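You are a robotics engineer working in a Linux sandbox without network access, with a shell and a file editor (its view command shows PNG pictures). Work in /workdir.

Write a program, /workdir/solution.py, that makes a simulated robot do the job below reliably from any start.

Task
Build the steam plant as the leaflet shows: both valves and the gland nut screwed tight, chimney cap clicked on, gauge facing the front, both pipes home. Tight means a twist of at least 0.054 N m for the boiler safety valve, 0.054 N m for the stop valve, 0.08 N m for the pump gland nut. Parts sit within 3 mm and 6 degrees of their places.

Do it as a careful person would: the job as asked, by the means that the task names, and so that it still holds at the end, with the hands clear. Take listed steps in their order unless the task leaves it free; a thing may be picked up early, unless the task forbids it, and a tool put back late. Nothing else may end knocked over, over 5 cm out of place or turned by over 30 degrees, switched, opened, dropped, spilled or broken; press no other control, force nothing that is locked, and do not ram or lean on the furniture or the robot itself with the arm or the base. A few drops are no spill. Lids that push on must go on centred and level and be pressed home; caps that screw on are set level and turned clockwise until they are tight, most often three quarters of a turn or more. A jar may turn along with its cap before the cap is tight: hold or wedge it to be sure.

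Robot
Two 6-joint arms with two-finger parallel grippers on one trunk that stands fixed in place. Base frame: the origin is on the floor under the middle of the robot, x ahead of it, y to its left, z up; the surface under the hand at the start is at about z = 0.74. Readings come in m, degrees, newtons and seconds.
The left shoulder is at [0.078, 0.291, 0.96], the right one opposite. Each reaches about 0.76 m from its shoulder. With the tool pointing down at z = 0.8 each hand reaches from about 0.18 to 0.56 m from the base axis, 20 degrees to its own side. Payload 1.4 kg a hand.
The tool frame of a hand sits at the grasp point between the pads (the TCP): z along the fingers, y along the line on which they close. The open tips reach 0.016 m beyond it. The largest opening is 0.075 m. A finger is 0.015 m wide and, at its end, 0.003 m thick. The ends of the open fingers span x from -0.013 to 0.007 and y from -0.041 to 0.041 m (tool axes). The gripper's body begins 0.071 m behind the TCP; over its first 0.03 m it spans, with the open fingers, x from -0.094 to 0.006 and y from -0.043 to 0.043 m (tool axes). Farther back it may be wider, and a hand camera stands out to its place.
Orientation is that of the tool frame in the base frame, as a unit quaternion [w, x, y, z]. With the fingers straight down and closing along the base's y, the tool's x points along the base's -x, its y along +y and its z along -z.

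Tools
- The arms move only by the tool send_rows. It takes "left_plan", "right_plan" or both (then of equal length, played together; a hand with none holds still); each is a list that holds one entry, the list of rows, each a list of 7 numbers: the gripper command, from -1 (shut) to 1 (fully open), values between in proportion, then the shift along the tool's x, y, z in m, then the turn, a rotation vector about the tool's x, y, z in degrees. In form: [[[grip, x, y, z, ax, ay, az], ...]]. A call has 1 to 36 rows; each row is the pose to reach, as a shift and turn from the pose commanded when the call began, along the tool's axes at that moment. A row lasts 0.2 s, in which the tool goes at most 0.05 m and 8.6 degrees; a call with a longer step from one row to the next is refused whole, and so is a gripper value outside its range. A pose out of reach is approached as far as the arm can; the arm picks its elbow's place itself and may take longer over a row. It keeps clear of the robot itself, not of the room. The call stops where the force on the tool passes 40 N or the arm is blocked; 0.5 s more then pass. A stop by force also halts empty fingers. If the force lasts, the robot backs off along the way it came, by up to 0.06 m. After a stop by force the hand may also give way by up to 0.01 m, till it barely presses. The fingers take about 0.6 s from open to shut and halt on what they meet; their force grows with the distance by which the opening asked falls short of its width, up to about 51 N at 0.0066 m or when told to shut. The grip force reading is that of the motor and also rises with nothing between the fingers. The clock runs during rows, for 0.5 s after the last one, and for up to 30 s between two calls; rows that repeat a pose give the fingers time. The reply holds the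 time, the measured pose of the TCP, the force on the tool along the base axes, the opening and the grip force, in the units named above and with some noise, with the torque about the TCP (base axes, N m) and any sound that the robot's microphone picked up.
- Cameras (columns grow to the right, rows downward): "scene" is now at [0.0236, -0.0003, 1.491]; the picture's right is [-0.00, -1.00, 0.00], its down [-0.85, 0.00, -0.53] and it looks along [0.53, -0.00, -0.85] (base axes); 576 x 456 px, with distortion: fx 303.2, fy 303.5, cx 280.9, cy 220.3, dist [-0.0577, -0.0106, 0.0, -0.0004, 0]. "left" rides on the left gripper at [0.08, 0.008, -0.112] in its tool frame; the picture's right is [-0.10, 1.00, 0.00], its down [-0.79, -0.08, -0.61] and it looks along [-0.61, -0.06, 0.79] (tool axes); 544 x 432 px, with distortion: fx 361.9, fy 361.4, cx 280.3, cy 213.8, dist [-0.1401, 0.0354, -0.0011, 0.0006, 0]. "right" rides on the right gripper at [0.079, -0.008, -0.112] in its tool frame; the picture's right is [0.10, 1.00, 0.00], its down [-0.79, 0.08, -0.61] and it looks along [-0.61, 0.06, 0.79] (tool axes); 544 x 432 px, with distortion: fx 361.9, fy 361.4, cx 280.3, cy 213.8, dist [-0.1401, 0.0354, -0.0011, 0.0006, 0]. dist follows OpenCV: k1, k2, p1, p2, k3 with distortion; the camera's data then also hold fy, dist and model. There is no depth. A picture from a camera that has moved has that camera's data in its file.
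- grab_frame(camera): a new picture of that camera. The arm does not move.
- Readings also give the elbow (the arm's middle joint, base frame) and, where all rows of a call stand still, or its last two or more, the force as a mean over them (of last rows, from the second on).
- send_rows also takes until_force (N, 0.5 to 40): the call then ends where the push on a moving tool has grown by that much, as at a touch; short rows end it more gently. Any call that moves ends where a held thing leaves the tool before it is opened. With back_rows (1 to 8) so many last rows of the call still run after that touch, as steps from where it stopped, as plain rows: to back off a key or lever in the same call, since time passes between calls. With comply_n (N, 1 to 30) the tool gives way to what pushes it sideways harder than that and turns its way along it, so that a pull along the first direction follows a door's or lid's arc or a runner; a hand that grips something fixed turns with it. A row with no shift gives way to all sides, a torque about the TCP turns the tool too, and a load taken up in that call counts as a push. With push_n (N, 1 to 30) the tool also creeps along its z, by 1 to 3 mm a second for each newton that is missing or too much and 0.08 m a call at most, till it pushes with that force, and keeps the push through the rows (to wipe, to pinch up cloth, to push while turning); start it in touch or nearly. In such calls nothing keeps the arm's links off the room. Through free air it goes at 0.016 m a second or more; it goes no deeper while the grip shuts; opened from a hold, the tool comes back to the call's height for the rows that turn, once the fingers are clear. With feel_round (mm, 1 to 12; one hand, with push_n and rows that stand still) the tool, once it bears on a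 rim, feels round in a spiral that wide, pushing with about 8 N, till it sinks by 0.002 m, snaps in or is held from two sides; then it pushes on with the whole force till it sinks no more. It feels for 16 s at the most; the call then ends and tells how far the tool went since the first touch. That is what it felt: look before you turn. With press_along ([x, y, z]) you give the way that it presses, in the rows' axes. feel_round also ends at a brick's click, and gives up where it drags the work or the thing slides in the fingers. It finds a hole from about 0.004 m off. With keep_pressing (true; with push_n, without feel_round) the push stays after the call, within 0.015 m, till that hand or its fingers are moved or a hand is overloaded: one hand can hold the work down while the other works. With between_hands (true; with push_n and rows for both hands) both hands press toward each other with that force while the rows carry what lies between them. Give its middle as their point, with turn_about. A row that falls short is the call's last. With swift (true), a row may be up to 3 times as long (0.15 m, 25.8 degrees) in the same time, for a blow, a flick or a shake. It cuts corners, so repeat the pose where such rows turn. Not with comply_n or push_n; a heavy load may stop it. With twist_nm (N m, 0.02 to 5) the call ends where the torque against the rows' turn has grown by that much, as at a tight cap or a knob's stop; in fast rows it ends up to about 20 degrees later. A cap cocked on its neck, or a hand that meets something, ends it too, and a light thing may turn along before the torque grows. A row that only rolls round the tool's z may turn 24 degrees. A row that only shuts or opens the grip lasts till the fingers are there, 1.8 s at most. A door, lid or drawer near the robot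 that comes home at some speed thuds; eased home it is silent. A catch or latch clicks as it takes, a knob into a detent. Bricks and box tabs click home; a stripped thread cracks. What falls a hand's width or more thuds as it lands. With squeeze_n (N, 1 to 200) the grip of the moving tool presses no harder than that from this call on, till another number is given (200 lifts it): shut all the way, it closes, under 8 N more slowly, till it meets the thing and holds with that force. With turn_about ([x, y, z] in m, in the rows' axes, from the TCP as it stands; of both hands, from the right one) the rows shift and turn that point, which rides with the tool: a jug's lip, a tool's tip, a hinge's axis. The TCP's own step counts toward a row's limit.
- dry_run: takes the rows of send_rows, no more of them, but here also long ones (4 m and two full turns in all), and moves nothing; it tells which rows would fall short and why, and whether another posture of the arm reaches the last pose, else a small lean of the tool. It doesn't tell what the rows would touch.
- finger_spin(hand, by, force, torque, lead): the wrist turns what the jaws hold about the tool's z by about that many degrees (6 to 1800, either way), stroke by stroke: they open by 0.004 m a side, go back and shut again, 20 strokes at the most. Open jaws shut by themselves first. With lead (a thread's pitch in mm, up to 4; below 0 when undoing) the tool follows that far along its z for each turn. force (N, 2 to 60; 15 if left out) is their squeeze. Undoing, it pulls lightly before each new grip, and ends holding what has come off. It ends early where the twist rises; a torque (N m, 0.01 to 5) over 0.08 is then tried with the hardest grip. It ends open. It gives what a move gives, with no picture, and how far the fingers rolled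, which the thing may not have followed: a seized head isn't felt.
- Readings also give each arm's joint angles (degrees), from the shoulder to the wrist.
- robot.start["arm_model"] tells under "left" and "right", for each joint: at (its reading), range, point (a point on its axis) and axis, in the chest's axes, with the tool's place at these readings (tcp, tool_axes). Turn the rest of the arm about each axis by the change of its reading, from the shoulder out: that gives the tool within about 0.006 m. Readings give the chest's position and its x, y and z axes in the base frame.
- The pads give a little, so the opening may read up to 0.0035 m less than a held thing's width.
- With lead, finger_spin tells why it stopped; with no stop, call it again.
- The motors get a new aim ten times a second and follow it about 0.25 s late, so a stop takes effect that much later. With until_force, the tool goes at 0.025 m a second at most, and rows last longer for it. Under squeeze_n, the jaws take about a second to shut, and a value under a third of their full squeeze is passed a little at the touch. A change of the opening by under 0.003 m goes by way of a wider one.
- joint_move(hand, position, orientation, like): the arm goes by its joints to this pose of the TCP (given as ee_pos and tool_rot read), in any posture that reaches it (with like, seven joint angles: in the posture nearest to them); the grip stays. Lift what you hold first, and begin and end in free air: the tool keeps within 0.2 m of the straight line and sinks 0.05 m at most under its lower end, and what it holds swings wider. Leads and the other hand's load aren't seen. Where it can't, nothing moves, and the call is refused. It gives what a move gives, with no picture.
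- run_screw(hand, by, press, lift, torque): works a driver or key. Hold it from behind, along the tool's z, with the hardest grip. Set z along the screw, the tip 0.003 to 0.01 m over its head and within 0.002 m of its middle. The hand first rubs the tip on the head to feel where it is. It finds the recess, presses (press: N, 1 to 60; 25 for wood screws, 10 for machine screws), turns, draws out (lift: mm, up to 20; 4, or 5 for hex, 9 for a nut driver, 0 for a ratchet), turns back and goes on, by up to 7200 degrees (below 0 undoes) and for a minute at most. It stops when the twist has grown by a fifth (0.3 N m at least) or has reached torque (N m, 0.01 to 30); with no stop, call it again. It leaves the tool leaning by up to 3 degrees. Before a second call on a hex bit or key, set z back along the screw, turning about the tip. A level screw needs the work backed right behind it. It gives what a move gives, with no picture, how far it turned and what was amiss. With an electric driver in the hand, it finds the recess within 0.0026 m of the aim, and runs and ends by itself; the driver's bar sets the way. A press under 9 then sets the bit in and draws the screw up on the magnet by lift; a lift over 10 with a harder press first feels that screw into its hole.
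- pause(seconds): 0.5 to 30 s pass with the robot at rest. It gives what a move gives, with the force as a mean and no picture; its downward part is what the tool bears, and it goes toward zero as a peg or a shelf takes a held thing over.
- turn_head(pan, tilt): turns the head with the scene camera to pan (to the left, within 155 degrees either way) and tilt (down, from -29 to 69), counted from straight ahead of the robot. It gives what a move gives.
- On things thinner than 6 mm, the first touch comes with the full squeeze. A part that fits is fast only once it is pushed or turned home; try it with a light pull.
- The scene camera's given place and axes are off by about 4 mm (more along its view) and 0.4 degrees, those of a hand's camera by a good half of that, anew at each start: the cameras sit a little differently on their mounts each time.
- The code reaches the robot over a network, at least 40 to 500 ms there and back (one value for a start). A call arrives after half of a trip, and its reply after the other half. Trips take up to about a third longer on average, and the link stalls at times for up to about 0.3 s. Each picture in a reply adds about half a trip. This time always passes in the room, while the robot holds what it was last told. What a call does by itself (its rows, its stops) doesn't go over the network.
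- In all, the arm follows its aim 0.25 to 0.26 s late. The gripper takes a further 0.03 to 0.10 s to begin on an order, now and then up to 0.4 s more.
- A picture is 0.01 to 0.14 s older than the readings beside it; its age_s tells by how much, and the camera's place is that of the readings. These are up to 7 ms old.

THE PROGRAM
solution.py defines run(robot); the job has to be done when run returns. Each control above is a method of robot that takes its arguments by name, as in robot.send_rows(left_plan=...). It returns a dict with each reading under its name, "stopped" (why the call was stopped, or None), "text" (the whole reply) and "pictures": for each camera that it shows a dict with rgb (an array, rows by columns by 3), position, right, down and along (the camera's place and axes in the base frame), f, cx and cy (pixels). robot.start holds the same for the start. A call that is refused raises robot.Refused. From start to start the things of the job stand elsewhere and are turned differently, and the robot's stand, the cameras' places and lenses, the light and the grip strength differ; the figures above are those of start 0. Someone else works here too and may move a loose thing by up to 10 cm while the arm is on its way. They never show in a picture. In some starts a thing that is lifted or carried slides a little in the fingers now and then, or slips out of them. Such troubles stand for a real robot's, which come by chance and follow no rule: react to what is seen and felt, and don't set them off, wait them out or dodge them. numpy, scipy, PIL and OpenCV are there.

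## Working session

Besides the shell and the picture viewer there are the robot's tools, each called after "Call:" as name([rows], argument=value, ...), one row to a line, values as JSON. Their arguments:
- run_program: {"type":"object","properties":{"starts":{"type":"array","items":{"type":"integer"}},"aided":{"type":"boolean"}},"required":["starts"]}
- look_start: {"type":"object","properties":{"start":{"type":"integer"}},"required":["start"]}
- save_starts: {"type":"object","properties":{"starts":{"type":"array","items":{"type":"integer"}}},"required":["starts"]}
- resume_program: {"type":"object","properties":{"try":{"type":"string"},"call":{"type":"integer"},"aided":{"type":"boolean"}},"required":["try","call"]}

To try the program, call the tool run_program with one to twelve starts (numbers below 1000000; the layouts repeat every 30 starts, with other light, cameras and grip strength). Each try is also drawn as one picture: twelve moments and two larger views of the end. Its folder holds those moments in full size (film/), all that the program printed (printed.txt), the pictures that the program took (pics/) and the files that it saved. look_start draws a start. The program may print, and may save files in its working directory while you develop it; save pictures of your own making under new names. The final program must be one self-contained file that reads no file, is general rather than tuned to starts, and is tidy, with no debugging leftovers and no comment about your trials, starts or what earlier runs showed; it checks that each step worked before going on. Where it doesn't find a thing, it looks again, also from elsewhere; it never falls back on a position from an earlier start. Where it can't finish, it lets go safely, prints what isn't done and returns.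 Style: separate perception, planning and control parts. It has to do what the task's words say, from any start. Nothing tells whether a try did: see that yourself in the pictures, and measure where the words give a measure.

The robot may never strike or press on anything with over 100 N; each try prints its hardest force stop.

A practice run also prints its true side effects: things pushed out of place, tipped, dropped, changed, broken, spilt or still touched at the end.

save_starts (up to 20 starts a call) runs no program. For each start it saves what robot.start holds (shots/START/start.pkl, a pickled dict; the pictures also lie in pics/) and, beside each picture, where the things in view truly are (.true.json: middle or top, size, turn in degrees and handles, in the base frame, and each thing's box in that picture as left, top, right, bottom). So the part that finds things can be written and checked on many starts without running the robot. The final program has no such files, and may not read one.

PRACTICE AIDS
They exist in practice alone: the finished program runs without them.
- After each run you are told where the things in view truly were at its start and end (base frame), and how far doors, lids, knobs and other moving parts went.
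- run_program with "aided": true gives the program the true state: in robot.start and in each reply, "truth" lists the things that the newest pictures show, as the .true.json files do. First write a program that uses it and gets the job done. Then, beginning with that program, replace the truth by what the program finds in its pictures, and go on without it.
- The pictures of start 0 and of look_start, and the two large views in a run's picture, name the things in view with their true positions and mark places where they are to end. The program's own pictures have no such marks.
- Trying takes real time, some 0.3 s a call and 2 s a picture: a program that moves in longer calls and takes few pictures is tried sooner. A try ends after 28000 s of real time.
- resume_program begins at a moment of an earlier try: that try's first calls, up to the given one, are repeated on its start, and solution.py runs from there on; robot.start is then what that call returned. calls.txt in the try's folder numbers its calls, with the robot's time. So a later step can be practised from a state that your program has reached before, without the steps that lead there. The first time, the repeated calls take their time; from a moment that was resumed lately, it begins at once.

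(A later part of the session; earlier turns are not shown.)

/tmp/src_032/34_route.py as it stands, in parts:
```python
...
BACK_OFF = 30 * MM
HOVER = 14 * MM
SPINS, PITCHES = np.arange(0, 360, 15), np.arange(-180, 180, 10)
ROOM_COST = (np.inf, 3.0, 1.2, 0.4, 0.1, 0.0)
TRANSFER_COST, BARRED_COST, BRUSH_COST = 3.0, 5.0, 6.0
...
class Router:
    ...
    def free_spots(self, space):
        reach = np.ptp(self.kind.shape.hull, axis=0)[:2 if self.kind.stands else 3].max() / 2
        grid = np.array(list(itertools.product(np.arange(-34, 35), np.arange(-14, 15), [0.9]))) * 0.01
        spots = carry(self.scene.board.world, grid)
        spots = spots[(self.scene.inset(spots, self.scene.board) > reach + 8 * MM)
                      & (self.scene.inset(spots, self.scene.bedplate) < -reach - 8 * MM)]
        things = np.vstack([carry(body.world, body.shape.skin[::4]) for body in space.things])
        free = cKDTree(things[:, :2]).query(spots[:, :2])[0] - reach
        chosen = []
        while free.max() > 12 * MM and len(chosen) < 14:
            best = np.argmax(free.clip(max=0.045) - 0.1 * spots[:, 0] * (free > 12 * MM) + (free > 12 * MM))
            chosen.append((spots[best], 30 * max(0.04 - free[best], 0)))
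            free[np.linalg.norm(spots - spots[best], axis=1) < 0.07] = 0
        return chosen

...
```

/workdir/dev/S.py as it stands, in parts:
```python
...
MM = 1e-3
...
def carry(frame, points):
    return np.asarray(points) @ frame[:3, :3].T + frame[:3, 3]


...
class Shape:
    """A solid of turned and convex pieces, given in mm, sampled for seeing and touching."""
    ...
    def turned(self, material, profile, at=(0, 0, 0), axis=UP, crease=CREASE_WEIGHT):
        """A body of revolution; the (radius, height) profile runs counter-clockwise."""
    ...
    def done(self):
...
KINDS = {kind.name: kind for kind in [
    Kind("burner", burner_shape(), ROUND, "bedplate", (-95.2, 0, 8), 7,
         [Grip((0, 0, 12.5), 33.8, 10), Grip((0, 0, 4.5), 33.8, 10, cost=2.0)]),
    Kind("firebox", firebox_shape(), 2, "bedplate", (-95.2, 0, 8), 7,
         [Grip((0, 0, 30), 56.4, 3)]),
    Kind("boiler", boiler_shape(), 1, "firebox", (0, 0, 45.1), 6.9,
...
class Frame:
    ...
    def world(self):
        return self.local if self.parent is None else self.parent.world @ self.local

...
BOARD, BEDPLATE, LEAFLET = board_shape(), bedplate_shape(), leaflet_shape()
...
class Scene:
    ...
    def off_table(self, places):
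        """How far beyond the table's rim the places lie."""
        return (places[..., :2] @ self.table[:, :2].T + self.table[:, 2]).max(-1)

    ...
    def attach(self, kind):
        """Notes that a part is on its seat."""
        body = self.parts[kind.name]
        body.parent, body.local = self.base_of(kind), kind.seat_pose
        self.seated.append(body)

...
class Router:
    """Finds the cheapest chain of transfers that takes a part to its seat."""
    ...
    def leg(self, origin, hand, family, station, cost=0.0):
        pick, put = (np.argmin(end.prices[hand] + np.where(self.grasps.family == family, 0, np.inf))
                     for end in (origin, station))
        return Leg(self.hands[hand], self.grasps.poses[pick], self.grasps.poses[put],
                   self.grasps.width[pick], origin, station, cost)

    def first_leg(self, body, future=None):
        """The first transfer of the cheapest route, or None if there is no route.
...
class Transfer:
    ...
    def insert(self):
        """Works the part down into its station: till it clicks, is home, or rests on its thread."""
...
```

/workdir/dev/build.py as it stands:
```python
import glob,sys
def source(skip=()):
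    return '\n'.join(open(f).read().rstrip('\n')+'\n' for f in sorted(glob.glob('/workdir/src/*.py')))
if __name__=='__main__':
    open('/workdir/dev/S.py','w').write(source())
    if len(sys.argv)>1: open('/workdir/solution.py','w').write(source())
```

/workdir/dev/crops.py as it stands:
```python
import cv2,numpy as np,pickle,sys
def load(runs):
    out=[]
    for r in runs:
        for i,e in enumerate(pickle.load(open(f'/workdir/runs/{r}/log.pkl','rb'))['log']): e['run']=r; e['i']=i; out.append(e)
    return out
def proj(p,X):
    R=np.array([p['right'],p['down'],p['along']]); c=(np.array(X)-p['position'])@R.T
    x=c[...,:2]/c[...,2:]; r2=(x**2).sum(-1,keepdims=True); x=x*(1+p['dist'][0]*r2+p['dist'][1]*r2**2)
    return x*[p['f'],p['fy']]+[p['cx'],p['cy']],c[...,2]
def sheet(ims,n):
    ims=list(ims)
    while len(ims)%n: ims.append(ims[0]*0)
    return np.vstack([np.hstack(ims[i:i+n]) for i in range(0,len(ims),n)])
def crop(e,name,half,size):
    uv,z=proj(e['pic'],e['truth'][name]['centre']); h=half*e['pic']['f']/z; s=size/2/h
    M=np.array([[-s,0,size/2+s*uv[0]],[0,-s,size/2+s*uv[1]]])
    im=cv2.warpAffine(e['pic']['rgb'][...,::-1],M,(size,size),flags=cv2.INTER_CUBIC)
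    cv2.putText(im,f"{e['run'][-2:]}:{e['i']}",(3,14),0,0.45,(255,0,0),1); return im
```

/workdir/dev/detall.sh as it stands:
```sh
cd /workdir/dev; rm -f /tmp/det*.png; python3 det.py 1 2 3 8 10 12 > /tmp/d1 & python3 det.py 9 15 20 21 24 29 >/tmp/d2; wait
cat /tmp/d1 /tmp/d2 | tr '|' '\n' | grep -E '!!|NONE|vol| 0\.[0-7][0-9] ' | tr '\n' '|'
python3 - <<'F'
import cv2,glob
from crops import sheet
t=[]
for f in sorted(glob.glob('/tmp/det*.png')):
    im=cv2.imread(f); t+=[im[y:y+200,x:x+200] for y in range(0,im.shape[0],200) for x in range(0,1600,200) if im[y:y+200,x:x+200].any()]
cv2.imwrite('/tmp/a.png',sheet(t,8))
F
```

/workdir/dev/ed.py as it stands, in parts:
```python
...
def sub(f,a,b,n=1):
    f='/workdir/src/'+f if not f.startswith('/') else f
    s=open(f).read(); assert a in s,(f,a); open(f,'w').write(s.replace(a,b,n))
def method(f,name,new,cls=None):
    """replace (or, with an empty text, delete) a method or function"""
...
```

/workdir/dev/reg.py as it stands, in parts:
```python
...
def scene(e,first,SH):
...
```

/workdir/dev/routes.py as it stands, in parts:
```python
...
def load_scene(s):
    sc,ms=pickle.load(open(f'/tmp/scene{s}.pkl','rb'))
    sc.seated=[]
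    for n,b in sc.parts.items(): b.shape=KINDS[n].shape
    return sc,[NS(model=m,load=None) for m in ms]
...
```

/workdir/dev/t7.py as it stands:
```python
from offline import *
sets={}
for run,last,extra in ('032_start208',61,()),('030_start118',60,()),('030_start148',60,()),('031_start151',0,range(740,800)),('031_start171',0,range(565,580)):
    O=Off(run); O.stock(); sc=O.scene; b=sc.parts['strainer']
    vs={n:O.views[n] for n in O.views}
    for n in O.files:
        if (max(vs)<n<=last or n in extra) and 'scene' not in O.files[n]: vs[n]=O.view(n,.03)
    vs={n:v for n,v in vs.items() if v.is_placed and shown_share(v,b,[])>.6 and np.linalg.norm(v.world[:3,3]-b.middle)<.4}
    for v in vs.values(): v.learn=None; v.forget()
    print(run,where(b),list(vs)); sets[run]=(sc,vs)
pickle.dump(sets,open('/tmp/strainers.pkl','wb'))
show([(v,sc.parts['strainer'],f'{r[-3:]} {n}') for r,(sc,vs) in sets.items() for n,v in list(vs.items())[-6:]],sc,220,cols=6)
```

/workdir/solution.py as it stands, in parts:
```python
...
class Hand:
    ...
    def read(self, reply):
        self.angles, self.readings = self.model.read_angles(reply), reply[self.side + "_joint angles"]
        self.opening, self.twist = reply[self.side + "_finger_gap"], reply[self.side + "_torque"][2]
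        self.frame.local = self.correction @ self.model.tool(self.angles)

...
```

```bash
cd /workdir; python3 - <<'E'
import sys; sys.path.insert(0,'dev')
from ed import *
method('12_parts.py','strainer_shape','''
def strainer_shape(radius=9, bore=5, foot=6.6, head=35, shoulder=40.2, knob=2.6, top=44.2):
    shape = Shape(contrast=0.55).turned(STEEL, [(bore, 0), (radius, 0), (radius, foot)], crease=0.6)
    shape.turned(BLACK, [(0, 0.2), (bore, 0.2)], crease=0).turned(MESH, [(radius, foot), (radius, head)], crease=0)
    return shape.turned(STEEL, [(radius, head), (radius, shoulder), (knob, shoulder), (knob, top),
                                (0, top)], crease=0.6).done()
''')
E
python3 dev/build.py; sed -n 60,149p src/16_kinds.py; cd dev; time ./py t7.py
```

```text
    def twins(self):
        """The turns about its own axis that leave the part looking the same."""
        count = self.symmetry or 1
        return [turn(UP, 2 * np.pi * i / count) for i in range(count)]


ACROSS_X, ACROSS_Y = (90, 270), (0, 180)


def pipe_grips(half_span, top):
    """On the bar; and for a lying pipe across both legs or both unions, or on one of them."""
    grips = [Grip((0, 0, top - 2.9), 5.8, depth, axis=(1, 0, 0), cost=cost) for depth, cost in ((6, 0), (14, 3))]
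    for height, width, front in (top - 20, 5.8, -2), (top - 16, 5.8, 2), (13, 11, -2), (13, 11, 2):
        grips.append(Grip((0, 0, height), 2 * half_span + width, 6, ACROSS_X, cost=0.5, front=front))
        grips += [Grip((x, 0, height), width, 10, ACROSS_X, cost=3.0, front=front) for x in (half_span, -half_span)]
    return grips


KINDS = {kind.name: kind for kind in [
    Kind("burner", burner_shape(), ROUND, "bedplate", (-95.2, 0, 8), 7,
         [Grip((0, 0, 12.5), 33.8, 10), Grip((0, 0, 4.5), 33.8, 10, cost=2.0)]),
    Kind("firebox", firebox_shape(), 2, "bedplate", (-95.2, 0, 8), 7,
         [Grip((0, 0, 30), 56.4, 3)]),
    Kind("boiler", boiler_shape(), 1, "firebox", (0, 0, 45.1), 6.9,
         [Grip((0, 0, 68), 56.2, 2), Grip((0, 0, 46), 56.2, 2)]),
    Kind("safety valve", safety_valve_shape(), ROUND, "boiler", (-19.4, 0, 90.8), 5.6,
         [Grip((0, 0, 23), 15.6, 9), Grip((0, 0, 15), 15.6, 10, cost=3.0, front=1)],
         stands=False, thread=3, twist=0.054),
    Kind("stop valve", stop_valve_shape(), ROUND, "boiler", (19.6, 0, 89.9), 7.2,
         [Grip((0, 0, 25.5), 15.6, 9), Grip((0, 0, 25.5), 15.6, 12, cost=2.0, front=2),
          Grip((0, 0, 6), 13.2, 10, cost=3.0)], thread=3, twist=0.054),
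    Kind("gauge", gauge_shape(), 1, "boiler", (0, -36.8, 67.4), 9.7,
         [Grip((0, 0, 39.4), 31, 7, ACROSS_X), Grip((0, 0, 42), 13.5, 7, ACROSS_Y),
          Grip((0, 0, 39.4), 31, 10, axis=(0, 1, 0), cost=1.5), Grip((0, 0, 15), 11.6, 10, cost=2.5)],
         stands=False),
    Kind("chimney", chimney_shape(), ROUND, "boiler", (0, 0, 87.6), 12.2,
         [Grip((0, 0, 56), 18.2, 6), Grip((0, 0, 25), 18.2, 10, cost=3.0)]),
    Kind("cap", cap_shape(), ROUND, "chimney", (0, 0, 66.9), 7.6,
         [Grip((0, 0, 12), 27.8, 10), Grip((0, 0, 3), 21, 12, cost=3.0)], press=12, clicks=True),
    Kind("tank", tank_shape(), 1, "bedplate", (98.3, 0, 8), 7,
         [Grip((0, 0, 42), 49.6, 3), Grip((-7.4, 0, 42), 64.4, 3, ACROSS_X, cost=0.5)]),
    Kind("pump", pump_shape(), 2, "bedplate", (11.1, 0, 8), 7,
         [Grip((0, 0, 48), 53.4, 3, ACROSS_X), Grip((0, 0, 54), 18.8, 5, ACROSS_Y),
          Grip((20, 0, 52), 13.4, 10, cost=2.5), Grip((-20, 0, 52), 13.4, 10, cost=2.5)]),
    Kind("strainer", strainer_shape(), ROUND, "tank", (0, 0, 4), 12,
         [Grip((0, 0, 37), 18, 11), Grip((0, 0, 37), 18, 12, cost=1.0, front=2), Grip((0, 0, 26), 18, 6)],
         well=54, shy=8, play=1.8),
    Kind("gland nut", nut_shape(), ROUND, "pump", (0, 0, 65.8), 6.6,
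         [Grip((0, 0, 12), 23.4, 10)], thread=3, twist=0.08),
    Kind("lid", lid_shape(), ROUND, "tank", (0, 0, 51.3), 6.9,
         [Grip((0, 0, 25), 13.8, 11), Grip((0, 0, 7.9), 50.4, 10, cost=3.0)]),
    Kind("ram", ram_shape(), ROUND, "pump", (0, 0, 30), 51.6,
         [Grip((0, 0, 76), 22.2, 8), Grip((0, 0, 56), 9.6, 10, cost=1.0)], stands=False),
    Kind("wide pipe", wide_pipe_shape(), 2, "bedplate", (-33.1, 0, 61), 8.7,
         pipe_grips(24.1, 59.7), stands=False),
    Kind("narrow pipe", narrow_pipe_shape(), 2, "bedplate", (48.25, 0, 60.5), 9,
         pipe_grips(17, 47.6), stands=False),
]}
ENCLOSED = ("burner", "strainer")
PINNED_BY = {"firebox": "boiler", "boiler": "wide pipe", "pump": "wide pipe", "tank": "narrow pipe", "gland nut": "ram"}


def resting_poses(kind):
    """The ways the part may rest on a level floor at the origin, upright first."""
    shape = kind.shape
    centre = shape.skin.mean(0)
    hull = ConvexHull(shape.hull - centre)
    normals, heights = hull.equations[:, :3], -hull.equations[:, 3]
    around = np.arange(8) * np.pi / 4
    nudges = unit(np.c_[0.15 * np.cos(around), 0.15 * np.sin(around), np.ones(8)])
    downs = [-UP]
    for down in normals[np.argsort(heights)]:
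        if kind.symmetry == ROUND:
            down = np.array([np.hypot(*down[:2]), 0, down[2]])
        if max(carry(twin, down) @ other for other in downs for twin in kind.twins) < 0.93:
            lifts = (hull.points @ basis(down) @ np.vstack([UP, nudges]).T).max(0)
            if lifts[1:].min() > lifts[0] - 0.06 * MM:
                downs.append(down)
    poses = []
    for down in downs:
        rot = align(down, -UP)
        poses.append(pose(rot, np.r_[-(rot @ shape.middle)[:2], -(shape.hull @ rot[2]).min()]))
    return poses


def turned_poses(kind, rest, step):
    """A resting pose at all headings that differ."""
    order = 1 if abs(rest[2, 2]) < 0.99 else kind.symmetry
    headings = np.arange(0, 2 * np.pi / order - 1e-6, step) if order else [0]
    return [turn(UP, angle) @ rest for angle in headings]
032_start208 strainer q 0.77 mid [606.9  83.3 748.9] z [ 1.    0.06 -0.01] [43, 47, 50, 52, 57, 59, 61]
030_start118 strainer q 0.87 mid [611.5  83.5 748.9] z [ 1.    0.06 -0.01] [40, 44, 47, 50, 55]
030_start148 strainer q 0.86 mid [610.2  90.3 748.9] z [ 1.    0.06 -0.01] [40, 44, 47, 50]
031_start151 strainer q 0.88 mid [ 355.8 -295.4  749. ] z [-1.   -0.02  0.01] [21, 23, 29, 774, 776, 782]
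031_start171 strainer q 0.88 mid [310.4   3.4 748.5] z [-1.    0.02 -0.01] [569, 572, 574, 576]
real	1m46.362s
user	1m45.458s
sys	0m0.634s
```

```bash
cd /workdir; time bash dev/detall.sh; echo; grep -h -o "strainer[^|]*" /tmp/d1 /tmp/d2
```

```text
1 vol 4.1 |2 vol 4.2 |3 vol 4.1 |8 vol 3.9 | ram 0.86 0.9s !!e2.5 t82/85 y0 | gauge 1.00 1.3s !!e2.1 t82/71 y0 |10 vol 3.6 |12 vol 3.8 |9 vol 4.0 |15 vol 4.0 |20 vol 4.1 |21 vol 4.0 | tank 0.79 4.1s !!e4.8 t1/0 y-0 | safety valve 0.89 0.8s !!e2.3 t12/0 y0|24 vol 3.5 |29 vol 3.7 |
strainer 0.98 0.8s 
strainer 1.05 0.3s 
strainer 1.08 0.3s 
strainer 0.97 0.6s 
strainer 1.11 0.3s 
strainer 1.04 0.3s 
strainer 1.06 0.3s 
strainer 1.09 0.4s 
strainer 1.04 0.4s 
strainer 0.86 0.9s 
strainer 1.09 0.4s 
strainer 1.02 0.3s 
real	2m2.091s
user	3m54.159s
sys	0m1.026s
```

```bash
cd /workdir; cat src/26_scene.py; cat dev/routes.py; cat dev/t6.py
```

```text
# =============================================================================
# Perception: the scene
# =============================================================================

TABLE_HEIGHT = 0.74
BOARD_TOP = TABLE_HEIGHT + 9 * MM
LIFT = 15 * MM
BOILER_TOP, BOILER_TOP_RADIUS = 87.3 * MM, 27 * MM
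BOARD, BEDPLATE, LEAFLET = board_shape(), bedplate_shape(), leaflet_shape()
HOLDER, CUP = holder_shape(), cup_shape()
BEDPLATE_ON_BOARD = shift(0.3 * MM, 35.5 * MM, 9 * MM)
LEAFLET_BY_BOARD = shift(y=0.23)
HOLDERS_ON_BOARD = {"gauge": [(-64.6, -99.6)], "wide pipe": [(-8.7, -99.8), (39.4, -99.8)],
                    "narrow pipe": [(93.4, -99.8), (127.5, -99.8)], "safety valve": [(-200, -30.5)],
                    "ram": [(190.5, 115.3)]}


def find_bedplate(view):
    """The pose of the red patch that is most like the bedplate in size."""
    red, green, blue = np.moveaxis(np.float32(view.image), 2, 0)
    mask = np.uint8((red > 1.9 * green) & (red > 1.6 * blue) & (red > 30))
    mask = cv2.morphologyEx(mask, cv2.MORPH_OPEN, np.ones((3, 3)))
    size, level = (BEDPLATE.high - BEDPLATE.low)[:2], BOARD_TOP + 7 * MM
    best, least = None, 0.08
    for contour in cv2.findContours(mask, cv2.RETR_EXTERNAL, cv2.CHAIN_APPROX_NONE)[0]:
        corners = np.float32(view.on_level(contour[:, 0], level)[:, :2])
        centre, sides, angle = cv2.minAreaRect(corners)
        miss = abs(np.sort(sides)[::-1] - size).sum()
        if miss < least:
            yaw = (angle * DEG + (np.pi / 2 if sides[0] < sides[1] else 0)) % np.pi - np.pi
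            best, least = pose(rotation(UP * yaw), (*centre, BOARD_TOP)), miss
    return best


class Scene:
    """The board with what is fixed to it, the leaflet, and the parts as last seen."""

    def __init__(self, bedplate_pose):
        self.board = Body("board", BOARD, bedplate_pose @ inverse(BEDPLATE_ON_BOARD))
        self.bedplate = Body("bedplate", BEDPLATE, BEDPLATE_ON_BOARD, self.board)
        self.leaflet = Body("leaflet", LEAFLET, LEAFLET_BY_BOARD, self.board)
        self.holders = [Body("holder", CUP if name == "ram" else HOLDER,
                             shift(x * MM, y * MM, 9 * MM), self.board)
                        for name, places in HOLDERS_ON_BOARD.items() for x, y in places]
        self.table = None
        self.parts, self.seated, self.fastened = {}, [], set()

    @classmethod
    def from_overview(cls, view):
        place = find_bedplate(view)
        if place is None:
            return None
        scene = cls(place)
        scene.board.loosen(information([0.02, 0.02, 1e-5], [1e-5, 1e-5, 5 * DEG]))
        pairs = [(view, scene.board), (view, scene.bedplate)]
        outlines, _ = fit(pairs, [view, scene.board])
        if outlines[pairs[1]].support() < 0.4:
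            return None
        scene.find_leaflet(view)
        scene.find_table(view)
        return scene

    def find_leaflet(self, view):
        """Slides the leaflet's outline over the picture, at a few headings, and fits the best."""
        trials = []
        for yaw in np.arange(-12, 13, 3) * DEG:
            self.leaflet.local = LEAFLET_BY_BOARD @ turn(UP, yaw)
            outline = Outline(view, self.leaflet)
            score = outline.slide(50, 2)
            foot = self.leaflet.world[:3, 3]
            step = view.on_level(view.project(foot) + best_shift(score), TABLE_HEIGHT)[0] - foot
            trials.append((score.max(), inverse(self.board.world) @ shift(*step) @ self.leaflet.world))
        self.leaflet.local = max(trials, key=lambda trial: trial[0])[1]
        self.leaflet.loosen(information([0.02, 0.02, 1e-5], [1e-5, 1e-5, 3 * DEG]))
        fit([(view, self.leaflet)], [self.leaflet], spreads=(3, 2, 1))
        view.forget()

    def find_table(self, view):
        """The outline of the wooden top around the board."""
        wood = likelihood(tones(view.image) - self.mat_tone(view), *TONES[TABLE]) > 30
        wood = cv2.morphologyEx(np.uint8(wood), cv2.MORPH_OPEN, np.ones((5, 5)))
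        places = [carry(self.board.world, BOARD.hull * 1.2)]
        for contour in cv2.findContours(wood, cv2.RETR_EXTERNAL, cv2.CHAIN_APPROX_SIMPLE)[0]:
            rim = view.on_level(contour[:, 0], TABLE_HEIGHT)
            if self.inset(rim, self.board).max() > -0.05:
                places.append(rim)
        self.table = ConvexHull(np.vstack(places)[:, :2]).equations

    def off_table(self, places):
        """How far beyond the table's rim the places lie."""
        return (places[..., :2] @ self.table[:, :2].T + self.table[:, 2]).max(-1)

    def table_pixels(self, view):
        """The mask of pixels that have the table behind them."""
        pixels = np.stack(np.meshgrid(*(np.arange(4, size, 8) for size in view.size)), -1)
        mask = self.off_table(view.on_level(pixels.reshape(-1, 2), TABLE_HEIGHT)) < 0
        return cv2.resize(np.uint8(mask.reshape(pixels.shape[:2])), tuple(view.size))

    def mat_tone(self, view):
        """The board's colour in a picture, by which the other colours are judged."""
        spots = carry(self.board.world, BOARD.skin[BOARD.skin_normal[:, 2] > 0.9])
        spots = spots[view.sees(spots, [self.bedplate])]
        if len(spots) < 15:
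            return tones(USUAL_MAT)
        return tones(np.median(view.sample(view.project(spots)[None])[0], 0))

    def ground(self, places, ramp=1e-4):
        """The height of the table, the board or the bedplate under places."""
        height = np.full(places.shape[:-1], TABLE_HEIGHT)
        for body, thickness in (self.board, 9 * MM), (self.bedplate, 8 * MM):
            height += thickness * np.clip(0.5 + self.inset(places, body) / ramp, 0, 1)
        return height

    def in_holder(self, name):
        """The pose of a part that stands in the holder made for it."""
        middle = np.mean(HOLDERS_ON_BOARD[name], 0) * MM
        return self.board.world @ shift(*middle, 12 * MM)

    def base_of(self, kind):
        return self.bedplate if kind.base == "bedplate" else self.parts[kind.base]

    def seat_of(self, kind):
        return self.base_of(kind).world @ kind.seat_pose

    def seat_like(self, kind, place):
        """Of the poses that put a part on its seat, the one nearest to a place."""
        seat = self.seat_of(kind)
        if kind.symmetry == ROUND:
            return spun_like(seat, place)
        return max((seat @ twin for twin in kind.twins), key=lambda twin: twin[:3, 0] @ place[:3, 0])

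    def near_seat(self, body):
        kind = KINDS[body.name]
        if kind.base in KINDS and not self.is_seated(KINDS[kind.base]):
            return False
        offset = (body.world - self.seat_of(kind))[:3, 3]
        return np.hypot(*offset[:2]) < 10 * MM and offset[2] > -5 * MM

    def is_captive(self, body):
        """Whether a part may have caught on its thread or catch, and must not be lifted."""
        kind = KINDS[body.name]
        return (kind.is_fastener and body.parent is None and self.near_seat(body) and body.world[2, 2] > 0.99
                and (body.world - self.seat_of(kind))[2, 3] < (kind.entry - 1.5) * MM)

    def is_fast(self, kind):
        return not kind.is_fastener or kind.name in self.fastened

    def is_seated(self, kind):
        return self.parts.get(kind.name) in self.seated

    def is_pinned(self, kind):
        """Whether a later part holds this one down."""
        return self.parts.get(PINNED_BY.get(kind.name)) in self.seated

    def note(self, body):
        """Notes where a part has been found; the parts that sit on it go along."""
        self.parts[body.name] = body
        for rider in self.seated:
            if rider.parent.name == body.name:
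                rider.parent = body

    def attach(self, kind):
        """Notes that a part is on its seat."""
        body = self.parts[kind.name]
        body.parent, body.local = self.base_of(kind), kind.seat_pose
        self.seated.append(body)

    def detach(self, body):
        """Notes that a part stands where it is by itself."""
        body.local, body.parent = body.world, None
        if body in self.seated:
            self.seated.remove(body)

    def foreseen(self, kind):
        """The scene as it will be when a part's turn comes."""
        scene = copy.copy(self)
        scene.parts, scene.seated = {name: copy.copy(body) for name, body in self.parts.items()}, []
        for earlier in itertools.takewhile(lambda other: other is not kind, KINDS.values()):
            scene.parts[earlier.name] = Body(earlier.name, earlier.shape, np.eye(4))
            scene.attach(earlier)
        return scene

    def holder_of(self, shape, place):
        """The holder that a part stands in, if any."""
        points = carry(place, shape.hull)
        foot = points[points[:, 2].argmin()]
        return next((holder for holder in self.holders
                     if place[2, 2] > 0.8 and np.linalg.norm((foot - holder.middle)[:2]) < 7 * MM), None)

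    def ledges(self):
        """The middles and radii of the flat tops that a part may fall onto."""
        ledges = [(carry(holder.world, UP * holder.shape.high[2]), holder.shape.high[0] - MM)
                  for holder in self.holders]
        if self.is_seated(KINDS["boiler"]):
            ledges.append((carry(self.parts["boiler"].world, UP * BOILER_TOP), BOILER_TOP_RADIUS))
        return ledges

    def rises(self, shape, place):
        """By how much a part must rise to rest in its holder, or else on the ground and on each ledge under it."""
        points = carry(place, shape.skin if place[2, 2] < 0.999 else shape.hull)
        if self.holder_of(shape, place):
            return np.array([BOARD_TOP + 3 * MM - points[:, 2].min()])
        rises = [(self.ground(points) - points[:, 2]).max()]
        for middle, radius in self.ledges():
            if np.linalg.norm((carry(place, shape.middle) - middle)[:2]) < shape.radius + radius:
                skin = carry(place, shape.skin) - middle
                over = skin[np.hypot(*skin[:, :2].T) < radius, 2]
                rises += [max(-over.min(), rises[0])] if len(over) else []
        return np.array(rises)

    def is_perched(self, shape, place):
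        return abs(self.rises(shape, place)).argmin() > 0

    def lift_for(self, body):
        """How far a part must rise to come free of where it rests."""
        if self.near_seat(body):
            return LIFT + KINDS[body.name].rim
        holder = self.holder_of(body.shape, body.world)
        return LIFT + (holder.shape.high[2] if holder else 0)

    def set_down(self, shape, place):
        """A pose raised or lowered to the nearest height at which the part rests."""
        return shift(z=min(self.rises(shape, place), key=abs)) @ place

    def imbalance(self, shape, place):
        """How far a part's centre lies beside what it rests on, or would if it leant a little."""
        if self.holder_of(shape, place) or self.is_perched(shape, place):
            return 0.0
        points = carry(place, shape.skin)
        heights, places = points[:, 2] - self.ground(points), np.float32(points[:, :2] / MM)
        lowest = heights.argmin()
        resting = (heights - heights[lowest]) / MM < 1.5 + 0.08 * np.linalg.norm(places - places[lowest], axis=1)
        return max(-cv2.pointPolygonTest(cv2.convexHull(places[resting]), places.mean(0).tolist(), True), 0) * MM

    @staticmethod
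    def inset(places, body):
        """How far inside a plate's rim the places lie."""
        local = (places[..., :2] - body.world[:2, 3]) @ body.world[:2, :2]
        return (body.shape.high[:2] - abs(local)).min(-1)

    @property
    def fixtures(self):
        return [self.board, self.bedplate] + self.holders

    def bodies(self, without=()):
        return [body for body in self.fixtures + list(self.parts.values()) if body not in without]

    def landmarks(self, view):
        return [(view, body) for body in self.fixtures + self.seated
                if self.board in body.chain() and view.may_show(body)]

    def register(self, view, loose=None):
        """Finds the camera's true pose from the landmarks, or a loose part. Returns whether they bear it out."""
        pairs, others = self.landmarks(view) + [(view, loose)] * bool(loose), self.bodies()
        before = np.linalg.inv(view.info)
        doubt = view.focal[0] * np.sqrt(np.diag(before)[[3, 4]].max() + np.diag(before)[:2].max() / 0.1)
        if doubt > 3:
            self.aim_roughly(view, pairs, int(min(4 * doubt, MAP_MARGIN)))
        spreads = (6, 4, 2, 1, 0.7) if doubt > 3 else (2.5, 1, 0.7)
        outlines, (after,) = fit(pairs, [view], others, spreads)
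        counts = np.array([len(outline) for outline in outlines.values()])
        correction = twist_between(view.prior, view.local)
        view.is_placed = bool(counts.sum() > 60 and correction @ view.info @ correction < 45
                              and np.average([o.support() for o in outlines.values()], weights=counts) > 0.4)
        if view.is_placed and not loose:
            view.learn(before, correction, after)
        if view.is_placed:
            view.loosen(np.linalg.inv(after))
        else:
            view.local = view.prior.copy()
        return view.is_placed

    def aim_roughly(self, view, pairs, reach):
        """Turns the camera by the shift of the picture that best lays the edges onto it."""
        outlines = [Outline(*pair, self.bodies(), spacing=3) for pair in pairs]
        scores = [outline.slide(reach, 3) for outline in outlines if len(outline)]
        if scores:
            right, down = best_shift(sum(scores)) / view.focal
            view.local = view.local @ pose(rotation([down, -right, 0]))
        view.forget()
from det import *
from types import SimpleNamespace as NS
def desc(T): z=T[:3,2]; return f"{np.arccos(-z[2])/DEG:.0f}@{heading(z)/DEG:.0f}"
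_c=Router.cheapest
def ch(R,st,*a): r=_c(R,st,*a); R.last=(*r,st); return r
Router.cheapest=ch
def load_scene(s):
    sc,ms=pickle.load(open(f'/tmp/scene{s}.pkl','rb'))
    sc.seated=[]
    for n,b in sc.parts.items(): b.shape=KINDS[n].shape
    return sc,[NS(model=m,load=None) for m in ms]
if __name__=='__main__':
  for s in sys.argv[1:]:
    sc,hands=load_scene(s); t0=time.time(); out=f'{s} bed {sc.bedplate.world[:2,3]}:'
    for k in KINDS.values():
        fu=sc.foreseen(k); b=sc.parts[k.name]
        late=Router(fu,hands,k).first_leg(fu.parts[k.name])
        if not late or late.cost>9:
            leg=Router(sc,hands,k).first_leg(b,fu)
            if leg and (not late or leg.cost<late.cost-1.5): b.local=leg.station.place; out+=f' STAGE {k.name} {leg.cost:.0f}<{late.cost if late else 99:.0f}'
    for k in KINDS.values():
        b=sc.parts[k.name]; o=f' | {k.name}'
        for i in range(5):
            R=Router(sc,hands,k); leg=R.first_leg(b)
            if i==0: c=R.last[0]
            if leg is None: o+=' NONE'+str([np.isfinite(x.prices).sum(1).tolist() for x in R.last[2][:4]]); break
            o+=f" {R.last[0]:.0f}{'LR'[leg.hand is hands[1]]}"+(f"{desc(leg.station.place@leg.put)}" if leg.station.final else 'h' if leg.station.entry else 's'); b.local=leg.station.place
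            if leg.station.final: break
        if c>11 or k.well: out+=o
        sc.attach(k)
    print(out,f'{time.time()-t0:.0f}s',flush=True)
from offline import *
#O=Off('032_start208'); O.stock(); W=O.watcher; sc=O.scene; K=KINDS['strainer']
def sight(n,op,name):
    b=sc.parts[name]; W.look=lambda h,loose=None: O.view(n,op,loose)
    try: W.sight(O.hand(n),b)
    except Lost as e: print(e)
    print(n,O.views[n].is_placed,where(b))
#sight(43,.03,'strainer')
#W.look_around=lambda b: [O.view(n,.075) for n in (45,47,50,52,55)]
#W.find_again(K); print(where(sc.parts['strainer']))
#for n in 57,59,61: sight(n,.03,'strainer')
O=Off('032_start189'); O.stock(); W=O.watcher; sc=O.scene; print(where(sc.parts['boiler']))
for k in 'burner','firebox': sc.attach(KINDS[k])
for n in 102,104: sight(n,.068,'boiler')
b=sc.parts['boiler']; h=O.hand(104); print(h.angles/DEG,h.model.leeway(h.angles)/DEG,h.model.low/DEG,h.model.high/DEG)
for n in 102,104:
    v=O.views[n]; print(Outline(v,b,sc.bodies()).support(),Judge(sc,[v]).colour_match(b,[v],[]))
show([(O.views[n],b,str(n)) for n in (102,104)],sc,500)
pickle.dump((sc,[(x.model,x.angles) for x in O.rig.hands]),open('/tmp/189.pkl','wb'))
for o in .068,.075:
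  h.opening=o; print(W.pilot.space().measure(h.pose[None],W.pilot.clouds(h,None)[0]),W.pilot.space().measure(h.pose[None],W.pilot.clouds(h,None)[1]))
for up in .03,.07,.12: print(h.model.leeway(h.model.solve(shift(z=up)@h.pose))/DEG)
h.opening=.0685; P=W.pilot; sp=P.space(); ot=O.rig.other(h); ot.angles=posture(ot,PARK)
cl=P.clouds(h,None)
for berth,det in WIDE_WAYS+NARROW_WAYS:
    print(berth,det,plan_path(sp,h.model,h.angles,posture(h,PARK),cl,ot.model,ot.angles,CRUISE,berth,det) is not None)
ups=np.array([shift(z=u*MM)@h.pose for u in range(0,70,5)])
print([sp.measure(ups,c)[0]*1e3 for c in cl])
print(h.pose, sp.forearm_gap(h.model,h.angles))
```

```bash
cd /workdir; ls /tmp/scene*.pkl | wc -l; cat > dev/t10.py <<'E'
from routes import *
for s in sys.argv[1:]:
    sc,hands=load_scene(s); out=f'{s}:'
    if not hasattr(sc,'table') or sc.table is None: print(s,'no table'); continue
    out+=f' board rim {sc.off_table(carry(sc.board.world,BOARD.hull)).max()*100:.0f}'
    for k in KINDS.values():
        b=sc.parts[k.name]
        for i in range(5):
            R=Router(sc,hands,k); leg=R.first_leg(b)
            if leg is None: out+=f' | {k.name} NONE'; break
            b.local=leg.station.place
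            if leg.station.final: break
            if not leg.station.entry: out+=f" | {k.name} {leg.cost:.1f} rim {-sc.off_table(b.middle)*100:.0f} z{b.world[2,2]:.1f}"
        sc.attach(k)
    print(out,flush=True)
E
cd dev; (./py t10.py 1 2 3 8 10 28 > /tmp/r1 &  ./py t10.py 9 15 20 21 24 29 > /tmp/r2; wait); cat /tmp/r1 /tmp/r2
```

```text
30
1: board rim -5 | safety valve 13.1 rim 8 z0.0 | pump 11.6 rim 21 z1.0 | strainer 11.7 rim 14 z1.0
2: board rim -5 | boiler 13.3 rim 11 z-0.0 | boiler 7.4 rim 26 z1.0
3: board rim -5 | gauge 17.1 rim 9 z0.0
8: board rim -5 | gauge 10.0 rim 9 z0.3 | pump 7.2 rim 17 z1.0 | ram 11.5 rim 11 z0.1
10: board rim -5 | boiler 8.1 rim 11 z1.0 | strainer 9.0 rim 19 z1.0
28: board rim -4 | strainer NONE
9: board rim -5 | ram 11.5 rim 12 z0.1
15: board rim -5 | gauge 21.7 rim 12 z0.0
20: board rim -5 | boiler 9.1 rim 11 z1.0 | tank 9.1 rim 25 z1.0 | ram 10.3 rim 11 z0.1
21: board rim -5 | boiler 13.3 rim 11 z-0.2 | tank 7.8 rim 10 z1.0 | strainer 15.8 rim 7 z0.0 | strainer 9.9 rim 7 z1.0 | ram 10.2 rim 11 z0.1
24: board rim -5 | ram 18.9 rim 11 z0.1
29: board rim -5 | boiler 8.0 rim 27 z1.0 | gauge 18.6 rim 9 z0.0 | pump 14.5 rim 10 z1.0 | ram 11.3 rim 12 z0.1
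```

```bash
cd /workdir; python3 - <<'E'
import sys; sys.path.insert(0,'dev')
from ed import *
sub('34_route.py','''            chosen.append((spots[best], 30 * max(0.04 - free[best], 0)))
''','''            near_rim = max(RIM_GAP + self.scene.off_table(spots[best]), 0)
            chosen.append((spots[best], 30 * (max(0.04 - free[best], 0) + near_rim)))
''')
sub('34_route.py','HOVER = 14 * MM\n','HOVER = 14 * MM\nRIM_GAP = 100 * MM\n')
E
python3 dev/build.py; cd dev; (./py t10.py 1 2 3 8 10 > /tmp/r1 &  ./py t10.py 9 15 21 29 > /tmp/r2; wait); cat /tmp/r1 /tmp/r2; cat offline.py
```

```text
1: board rim -5 | safety valve 13.5 rim 15 z0.0 | pump 11.6 rim 21 z1.0 | strainer 11.7 rim 14 z1.0
2: board rim -5 | boiler 13.3 rim 11 z-0.0 | boiler 7.4 rim 26 z1.0
3: board rim -5 | gauge 17.3 rim 15 z0.0
8: board rim -5 | gauge 10.2 rim 16 z0.3 | pump 7.2 rim 17 z1.0 | ram 11.5 rim 11 z0.1
10: board rim -5 | boiler 8.1 rim 11 z1.0 | strainer 9.0 rim 19 z1.0
9: board rim -5 | ram 11.5 rim 12 z0.1
15: board rim -5 | gauge 21.7 rim 12 z0.0
21: board rim -5 | boiler 13.3 rim 11 z-0.2 | tank 7.9 rim 10 z1.0 | strainer 16.2 rim 14 z0.0 | strainer 10.1 rim 14 z1.0 | ram 10.2 rim 11 z0.1
29: board rim -5 | boiler 8.0 rim 27 z1.0 | gauge 18.8 rim 15 z0.0 | pump 14.8 rim 10 z1.0 | ram 11.3 rim 12 z0.1
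"""rebuild scene and views of a run from its saved pictures alone (needs shots/START/start.pkl)"""
from viz import *
import pickle,glob,json,time
class Off:
    Refused=KeyError
    def __init__(s,run):
        s.start=pickle.load(open(f"/workdir/shots/{run.split('start')[-1]}/start.pkl",'rb'))
        calls=[l.split() for l in open(f'/workdir/runs/{run}/calls.txt')]
        grabs=[int(c[0]) for c in calls if c[-1]=='grab_frame']
        files=sorted((f for f in glob.glob(f'/workdir/runs/{run}/pics/*.png') if '/000_' not in f),key=lambda f:int(f.split('/')[-1].split('_')[0]))
        s.files=dict(zip(grabs,files)); s.rig=Rig(s); s.scene=None
        for h in s.rig.hands: h.find_mount(); h.angles=posture(h,PARK); h.opening=0.
        s.views={}
        heads=[n for n in grabs if 'scene' in s.files[n]]
        s.scene=Scene.from_overview(s.head(heads[0]))
        s.survey=[s.view(n) for n in grabs if heads[0]<n<=heads[2]]
        s.watcher=Watcher(Pilot(s.rig,s.scene))
    def pic(s,n):
        p=json.load(open(s.files[n][:-3]+'json')); p['rgb']=cv2.imread(s.files[n])[...,::-1].copy(); return p
    def grab_frame(s,camera): return {'pictures':{camera:s.pic(s.n)}}
    def head(s,n):
        for h in s.rig.hands: h.angles=posture(h,PARK)
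        p=s.pic(n); v=View(p,camera_pose(p)).loosen(information(5*MM,.5*DEG)); v.screens=[b for h in s.rig.hands for b in h.bodies()]; return v
    def hand(s,n): return s.rig.hands['right' in s.files[n]]
    def view(s,n,opening=None,loose=None):
        if 'scene' in s.files[n]: v=s.head(n); s.scene.register(v)
        else:
            h=s.hand(n); s.n=n; h.correction=np.eye(4)
            if opening is not None: h.opening=opening
            v=h.look()
            if s.scene.register(v) or loose and s.scene.register(v,loose): h.anchor(v)
            if s.scene and not hasattr(s,'watcher'): h.angles=posture(h,PARK)
        s.views[n]=v; return v
    def stock(s):
        s.watcher.survey=lambda: list(s.survey); s.watcher.take_stock()
def show(pairs,scene,size=330,name='/tmp/v.jpg',cols=5):
    ims=[draw(v,[Outline(v,b,scene.bodies(),spacing=3)],b.middle,b.shape.radius*1.2+.008,size,label=l) for v,b,l in pairs]
    cv2.imwrite(name,sheet(ims,min(cols,len(ims))))
def where(b): return f'{b.name} q {getattr(b,"quality",0):.2f} mid {(b.middle*1e3).round(1)} z {b.world[:3,2].round(2)}'
```

```bash
cd /workdir; cat src/40_hand.py
```

```text
# =============================================================================
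# Control: one arm
# =============================================================================

ROW_SHIFT, ROW_TURN, MOST_ROWS = 45 * MM, 8 * DEG, 36
STIFFNESS = np.array([80.0, 80, 80, 10, 10, 10])
FRICTION = np.array([0.17, 0.45, 0.3, 0.23, 0.23, 0.23]) * DEG
NIMBLENESS = np.array([0.1, 0.01, 0.5, 1, 1, 0])
THINNEST = 3.4 * MM
POSE_SCATTER = np.diag(np.r_[np.full(3, 0.6 * MM), np.full(3, 0.15 * DEG)] ** 2)


class Trouble(Exception):
    """A step did not go as planned."""


class Blocked(Trouble):
    """An arm did not get where it was sent."""


class Lost(Trouble):
    """A part is not where it was thought to be."""


class Dropped(Lost):
    """A part has fallen from the jaws."""


class Unseen(Trouble):
    """The pictures do not show how a part lies in the jaws."""


def differ(one, other, distance, angle):
    twist = twist_between(one, other)
    return np.linalg.norm(twist[:3]) > distance or np.linalg.norm(twist[3:]) > angle


def straight(start, goal, step=5 * MM):
    """Poses along a straight line, without the first."""
    twist = twist_between(start, goal)
    count = int(max(np.linalg.norm(twist[:3]) / step, np.linalg.norm(twist[3:]) / (4 * DEG))) + 1
    return np.array([start @ twist_to_pose(twist * (i + 1) / count) for i in range(count)])


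class Hand:
    """Moves one arm and keeps track of its aim, its true pose and its load."""

    def __init__(self, rig, side):
        self.rig, self.side = rig, side
        self.model = ArmModel(side, rig.robot.start)
        self.optics = rig.robot.start["pictures"][side]
        self.frame = Frame(np.eye(4))
        self.correction = np.eye(4)
        self.load, self.load_width = None, 0.0
        self.asked, self.astray = WIDEST, False
        self.read(rig.robot.start)
        self.aim, self.lead, self.lead_samples = self.angles, np.zeros(6), 0

    def read(self, reply):
        self.angles, self.readings = self.model.read_angles(reply), reply[self.side + "_joint angles"]
        self.opening, self.twist = reply[self.side + "_finger_gap"], reply[self.side + "_torque"][2]
        self.frame.local = self.correction @ self.model.tool(self.angles)

    @property
    def pose(self):
        return self.frame.local

    def solve(self, poses):
        return self.model.solve(inverse(self.correction) @ poses)

    def anchor(self, view):
        """Takes the tool's pose from a picture that its camera has just taken."""
        self.frame.local = view.tool.world
        self.correction = self.pose @ inverse(self.model.tool(self.angles))

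    def bodies(self):
        return arm_bodies(self.model, self.angles, self.opening)

    def send(self, aims, opening=None, **options):
        """Plays motor angles as rows, with further rows between those that lie too far apart."""
        self.asked = self.asked if opening is None else float(np.clip(opening, 0, WIDEST))
        aims = np.vstack([self.aim, aims])
        counts = np.int32(self.row_shares(aims) / 1.05) + 1
        aims = np.vstack([np.linspace(a, b, count + 1)[1:] for a, b, count in zip(aims, aims[1:], counts)])
        for first in range(0, len(aims), MOST_ROWS):
            batch = aims[first:first + MOST_ROWS]
            origin = forward(self.model.base, self.aim)[0]
            rows = [[2 * self.asked / WIDEST - 1,
                     *(twist_between(origin, tool) / [1, 1, 1, DEG, DEG, DEG]).tolist()]
                    for tool in forward(self.model.base, batch)[0]]
            reply = self.rig.call("send_rows", **{self.side + "_plan": [rows]}, **options)
            self.aim = batch[-1]
            stop = reply["stopped"] or "leant on" in reply["text"] and "it leant on something"
            self.rig.has_knocked |= bool(stop)
            if stop or "out of reach" in reply["text"]:
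                self.reset_aim()
            self.check_hold("left the tool" in reply["text"])
            if stop or abs(self.aim - batch[-1]).max() > 3 * DEG:
                raise Blocked(f"the {self.side} arm fell short: {stop or 'out of reach'}")

    def check_hold(self, has_left=False):
        if self.is_laden and (has_left or self.is_empty):
            body, self.load, self.lead = self.load, None, np.zeros(6)
            body.local, body.parent = body.world, None
            raise Dropped(f"the {body.name} has left the jaws")

    def lags(self, distance, angle):
        return differ(*self.model.tool(np.array([self.aim - self.lead, self.angles])), distance, angle)

    def reset_aim(self):
        """Aims the arm at where it is: rows count from the last aim, which a stop leaves unknown."""
        self.aim, self.astray = self.angles, True
        tool = forward(self.model.base, self.aim)[0]
        with contextlib.suppress(Trouble):
            self.rig.call("joint_move", hand=self.side, position=tool[:3, 3].tolist(), like=self.readings,
                          orientation=np.roll(Rotation.from_matrix(tool[:3, :3]).as_quat(), 1).tolist())
            self.astray = False

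    def row_shares(self, path):
        """What share of the longest row each step of a path takes."""
        tools = forward(self.model.base, path)[0]
        shifts = np.linalg.norm(np.diff(tools[:, :3, 3], axis=0), axis=1)
        turns = np.arccos(np.clip(((tools[1:, :3, :3] * tools[:-1, :3, :3]).sum((1, 2)) - 1) / 2, -1, 1))
        return np.maximum(shifts / ROW_SHIFT, turns / ROW_TURN)

    def paced(self, path, pace):
        """Rows along a path of motor angles, eased in and out, at a share of the top speed."""
        fine = fine_path(np.vstack([self.aim, path]), 2 * DEG)
        cost = np.r_[0, np.cumsum(self.row_shares(fine) + 1e-9)] / pace
        speeds = np.ones(int(cost[-1] + 2))
        speeds[[0, -1]] = 0.5
        marks = np.cumsum(speeds) * cost[-1] / speeds.sum()
        return np.transpose([np.interp(marks, cost, joint) for joint in fine.T])

    def follow(self, path, pace, opening=None):
        """Goes along motor angles through free air, aiming ahead by what load and friction hold back."""
        path = np.vstack([self.angles, path])
        drag = FRICTION * np.tanh((path[-1] - path[max(len(path) - 5, 0)]) / (0.3 * DEG))
        aims = np.clip(path[1:] + self.lead + drag, self.model.low - [0, 0, 6 * DEG, 0, 0, 0], self.model.high - DEG)
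        self.send(self.paced(aims, pace), opening)
        if not self.is_laden and self.lags(5.5 * MM, 2 * DEG):
            self.send([self.aim] * 2)
        if self.lags(*np.array([7 * MM, 3 * DEG]) * (5 if self.load else 1)):
            self.reset_aim()
        elif self.is_laden:
            self.lead_samples = min(self.lead_samples + 1, 4)
            self.lead = self.lead + (self.aim - self.angles - drag - self.lead) / self.lead_samples

    def travel(self, path, pace=1.0, opening=None):
        if self.astray:
            self.reset_aim()
        self.correction, self.lead_samples = np.eye(4), 0
        self.follow(path, pace, opening)

    def reaches(self, goal):
        return self.model.leeway(self.solve(goal)) > -DEG

    def head_for(self, goal, pace=0.4):
        """Goes straight toward a pose, as far as the arm can."""
        path = self.solve(straight(self.pose, goal))
        leeways = self.model.leeway(path)
        self.follow(path[np.cumsum(leeways < min(leeways[0], 0) - 6 * DEG) == 0], pace)

    def move(self, goal, pace=0.4):
        if not self.reaches(goal):
            raise Trouble(f"the {self.side} arm does not reach")
        self.head_for(goal, pace)

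    def settle(self, goal, within, point=(0, 0, 0), tries=4):
        """Nudges the joints of least friction till a point that rides with the tool is near its goal.

        Returns how far off it stays."""
        gain, last = 1.0, np.zeros(3)
        for attempt in range(tries + 1):
            miss = carry(goal, point) - carry(self.pose, point)
            if np.linalg.norm(miss * [1, 1, 0.7]) < within or attempt == tries:
                return np.linalg.norm(miss)
            gain, last = gain * (0.7 if miss @ last < 0 else 1), miss
            levers = self.levers(point)
            step = NIMBLENESS * (levers @ np.linalg.solve(levers.T * NIMBLENESS @ levers + 1e-4 * np.eye(3), miss))
            strain = (self.aim - self.angles - self.lead).clip(-FRICTION, FRICTION)
            slack = (np.sign(step) * FRICTION - strain) * np.tanh(abs(step) / (0.1 * DEG))
            self.send([self.aim + gain * (step.clip(-1.5 * DEG, 1.5 * DEG) + 0.8 * slack)] * 2)

    def bear(self, poses, forces, point, in_line=0.0):
        """Goes through poses, one a row, with a point of the tool bearing down.

        The share in_line of the force comes from aiming straight lower, so that a part sinks without drift."""
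        levers = self.levers(point) @ -UP
        give = levers @ (levers / STIFFNESS)
        lowered = np.array([shift(z=-in_line * give * force) @ tool for tool, force in zip(poses, forces)])
        self.send(self.solve(lowered) + self.lead + (1 - in_line) * np.outer(forces, levers / STIFFNESS))

    def relax(self):
        """Takes all force off the tool."""
        self.lead, self.lead_samples = np.zeros(6), 0
        self.send(self.paced([self.angles], 0.5))

    def grip(self, opening, squeeze=200):
        self.send([self.aim], opening, squeeze_n=squeeze)

    @property
    def is_empty(self):
        return self.opening < THINNEST

    @property
    def is_laden(self):
        return self.load is not None and self.asked == 0

    def holds(self, width):
        return not self.is_empty and -5 * MM < self.opening - width < 2.5 * MM

    def levers(self, point):
        """How a point that rides with the tool moves as each joint turns."""
        tool, places, axes = forward(self.model.base, self.angles)
        return cross(axes, carry(tool, point) - places[:-1])

    def look(self):
        """A picture from the hand's camera, placed by the readings."""
        picture = self.rig.call("grab_frame", camera=self.side)["pictures"][self.side]
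        self.angles = backward(self.model.base, camera_pose(picture) @ inverse(self.model.mount))
        self.frame.local = self.correction @ self.model.tool(self.angles)
        return self.view_of(picture)

    def view_of(self, picture):
        place, jacobian, spread = self.model.expect(lambda error: self.model.camera(self.angles, error))
        view = View(picture, place).loosen(np.linalg.inv(spread + POSE_SCATTER))
        view.learn = lambda *outcome: self.model.learn(jacobian, *outcome)
        view.tool = Frame(inverse(self.model.camera_mount()), view)
        view.screens = gripper_bodies(view.tool, self.opening) + self.rig.other(self).bodies()
        return view

    def find_mount(self):
        """Measures how the camera sits on the gripper, from the outline of the open fingers."""
        tool = Frame(np.eye(4))
        mount, jacobian, before = self.model.expect(self.model.camera_mount)
        view = View(self.optics, mount, tool).loosen(np.linalg.inv(before))
        bodies = gripper_bodies(tool, self.opening)
        pairs = [(view, body) for body in bodies if body.name == "finger"]
        _, (after,) = fit(pairs, [view], bodies, (8, 5, 3, 2, 1, 0.7))
        self.model.learn(jacobian, before, twist_between(mount, view.local), after)


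class Rig:
    """The link to the robot."""

    def __init__(self, robot):
        self.robot = robot
        self.hands = [Hand(self, side) for side in ("left", "right")]
        self.clicks, self.has_knocked = 0, False

    def other(self, hand):
        return self.hands[hand is self.hands[0]]

    def call(self, name, **arguments):
        try:
            reply = getattr(self.robot, name)(**arguments)
        except self.robot.Refused as refusal:
            raise Trouble(f"{name} was refused: {refusal}") from refusal
        if "left_ee_pos" in reply:
            self.clicks += any(sound in reply["text"].partition("heard:")[2] for sound in ("snap", "click"))
            for hand in self.hands:
                hand.read(reply)
        return reply

    def overview(self, pan, tilt):
        """A picture from the head camera."""
        self.call("turn_head", pan=pan, tilt=tilt)
        picture = self.call("grab_frame", camera="scene")["pictures"]["scene"]
        view = View(picture, camera_pose(picture)).loosen(information(5 * MM, 0.5 * DEG))
        view.screens = [body for hand in self.hands for body in hand.bodies()]
        return view
```

```bash
cd /workdir; python3 dev/build.py x; python3 -c "import ast;ast.parse(open('solution.py').read())"; wc -l solution.py; cp solution.py /tmp/sol_033.py; rm -rf /tmp/src_033; cp -r src /tmp/src_033
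```

```text
3539 solution.py
```

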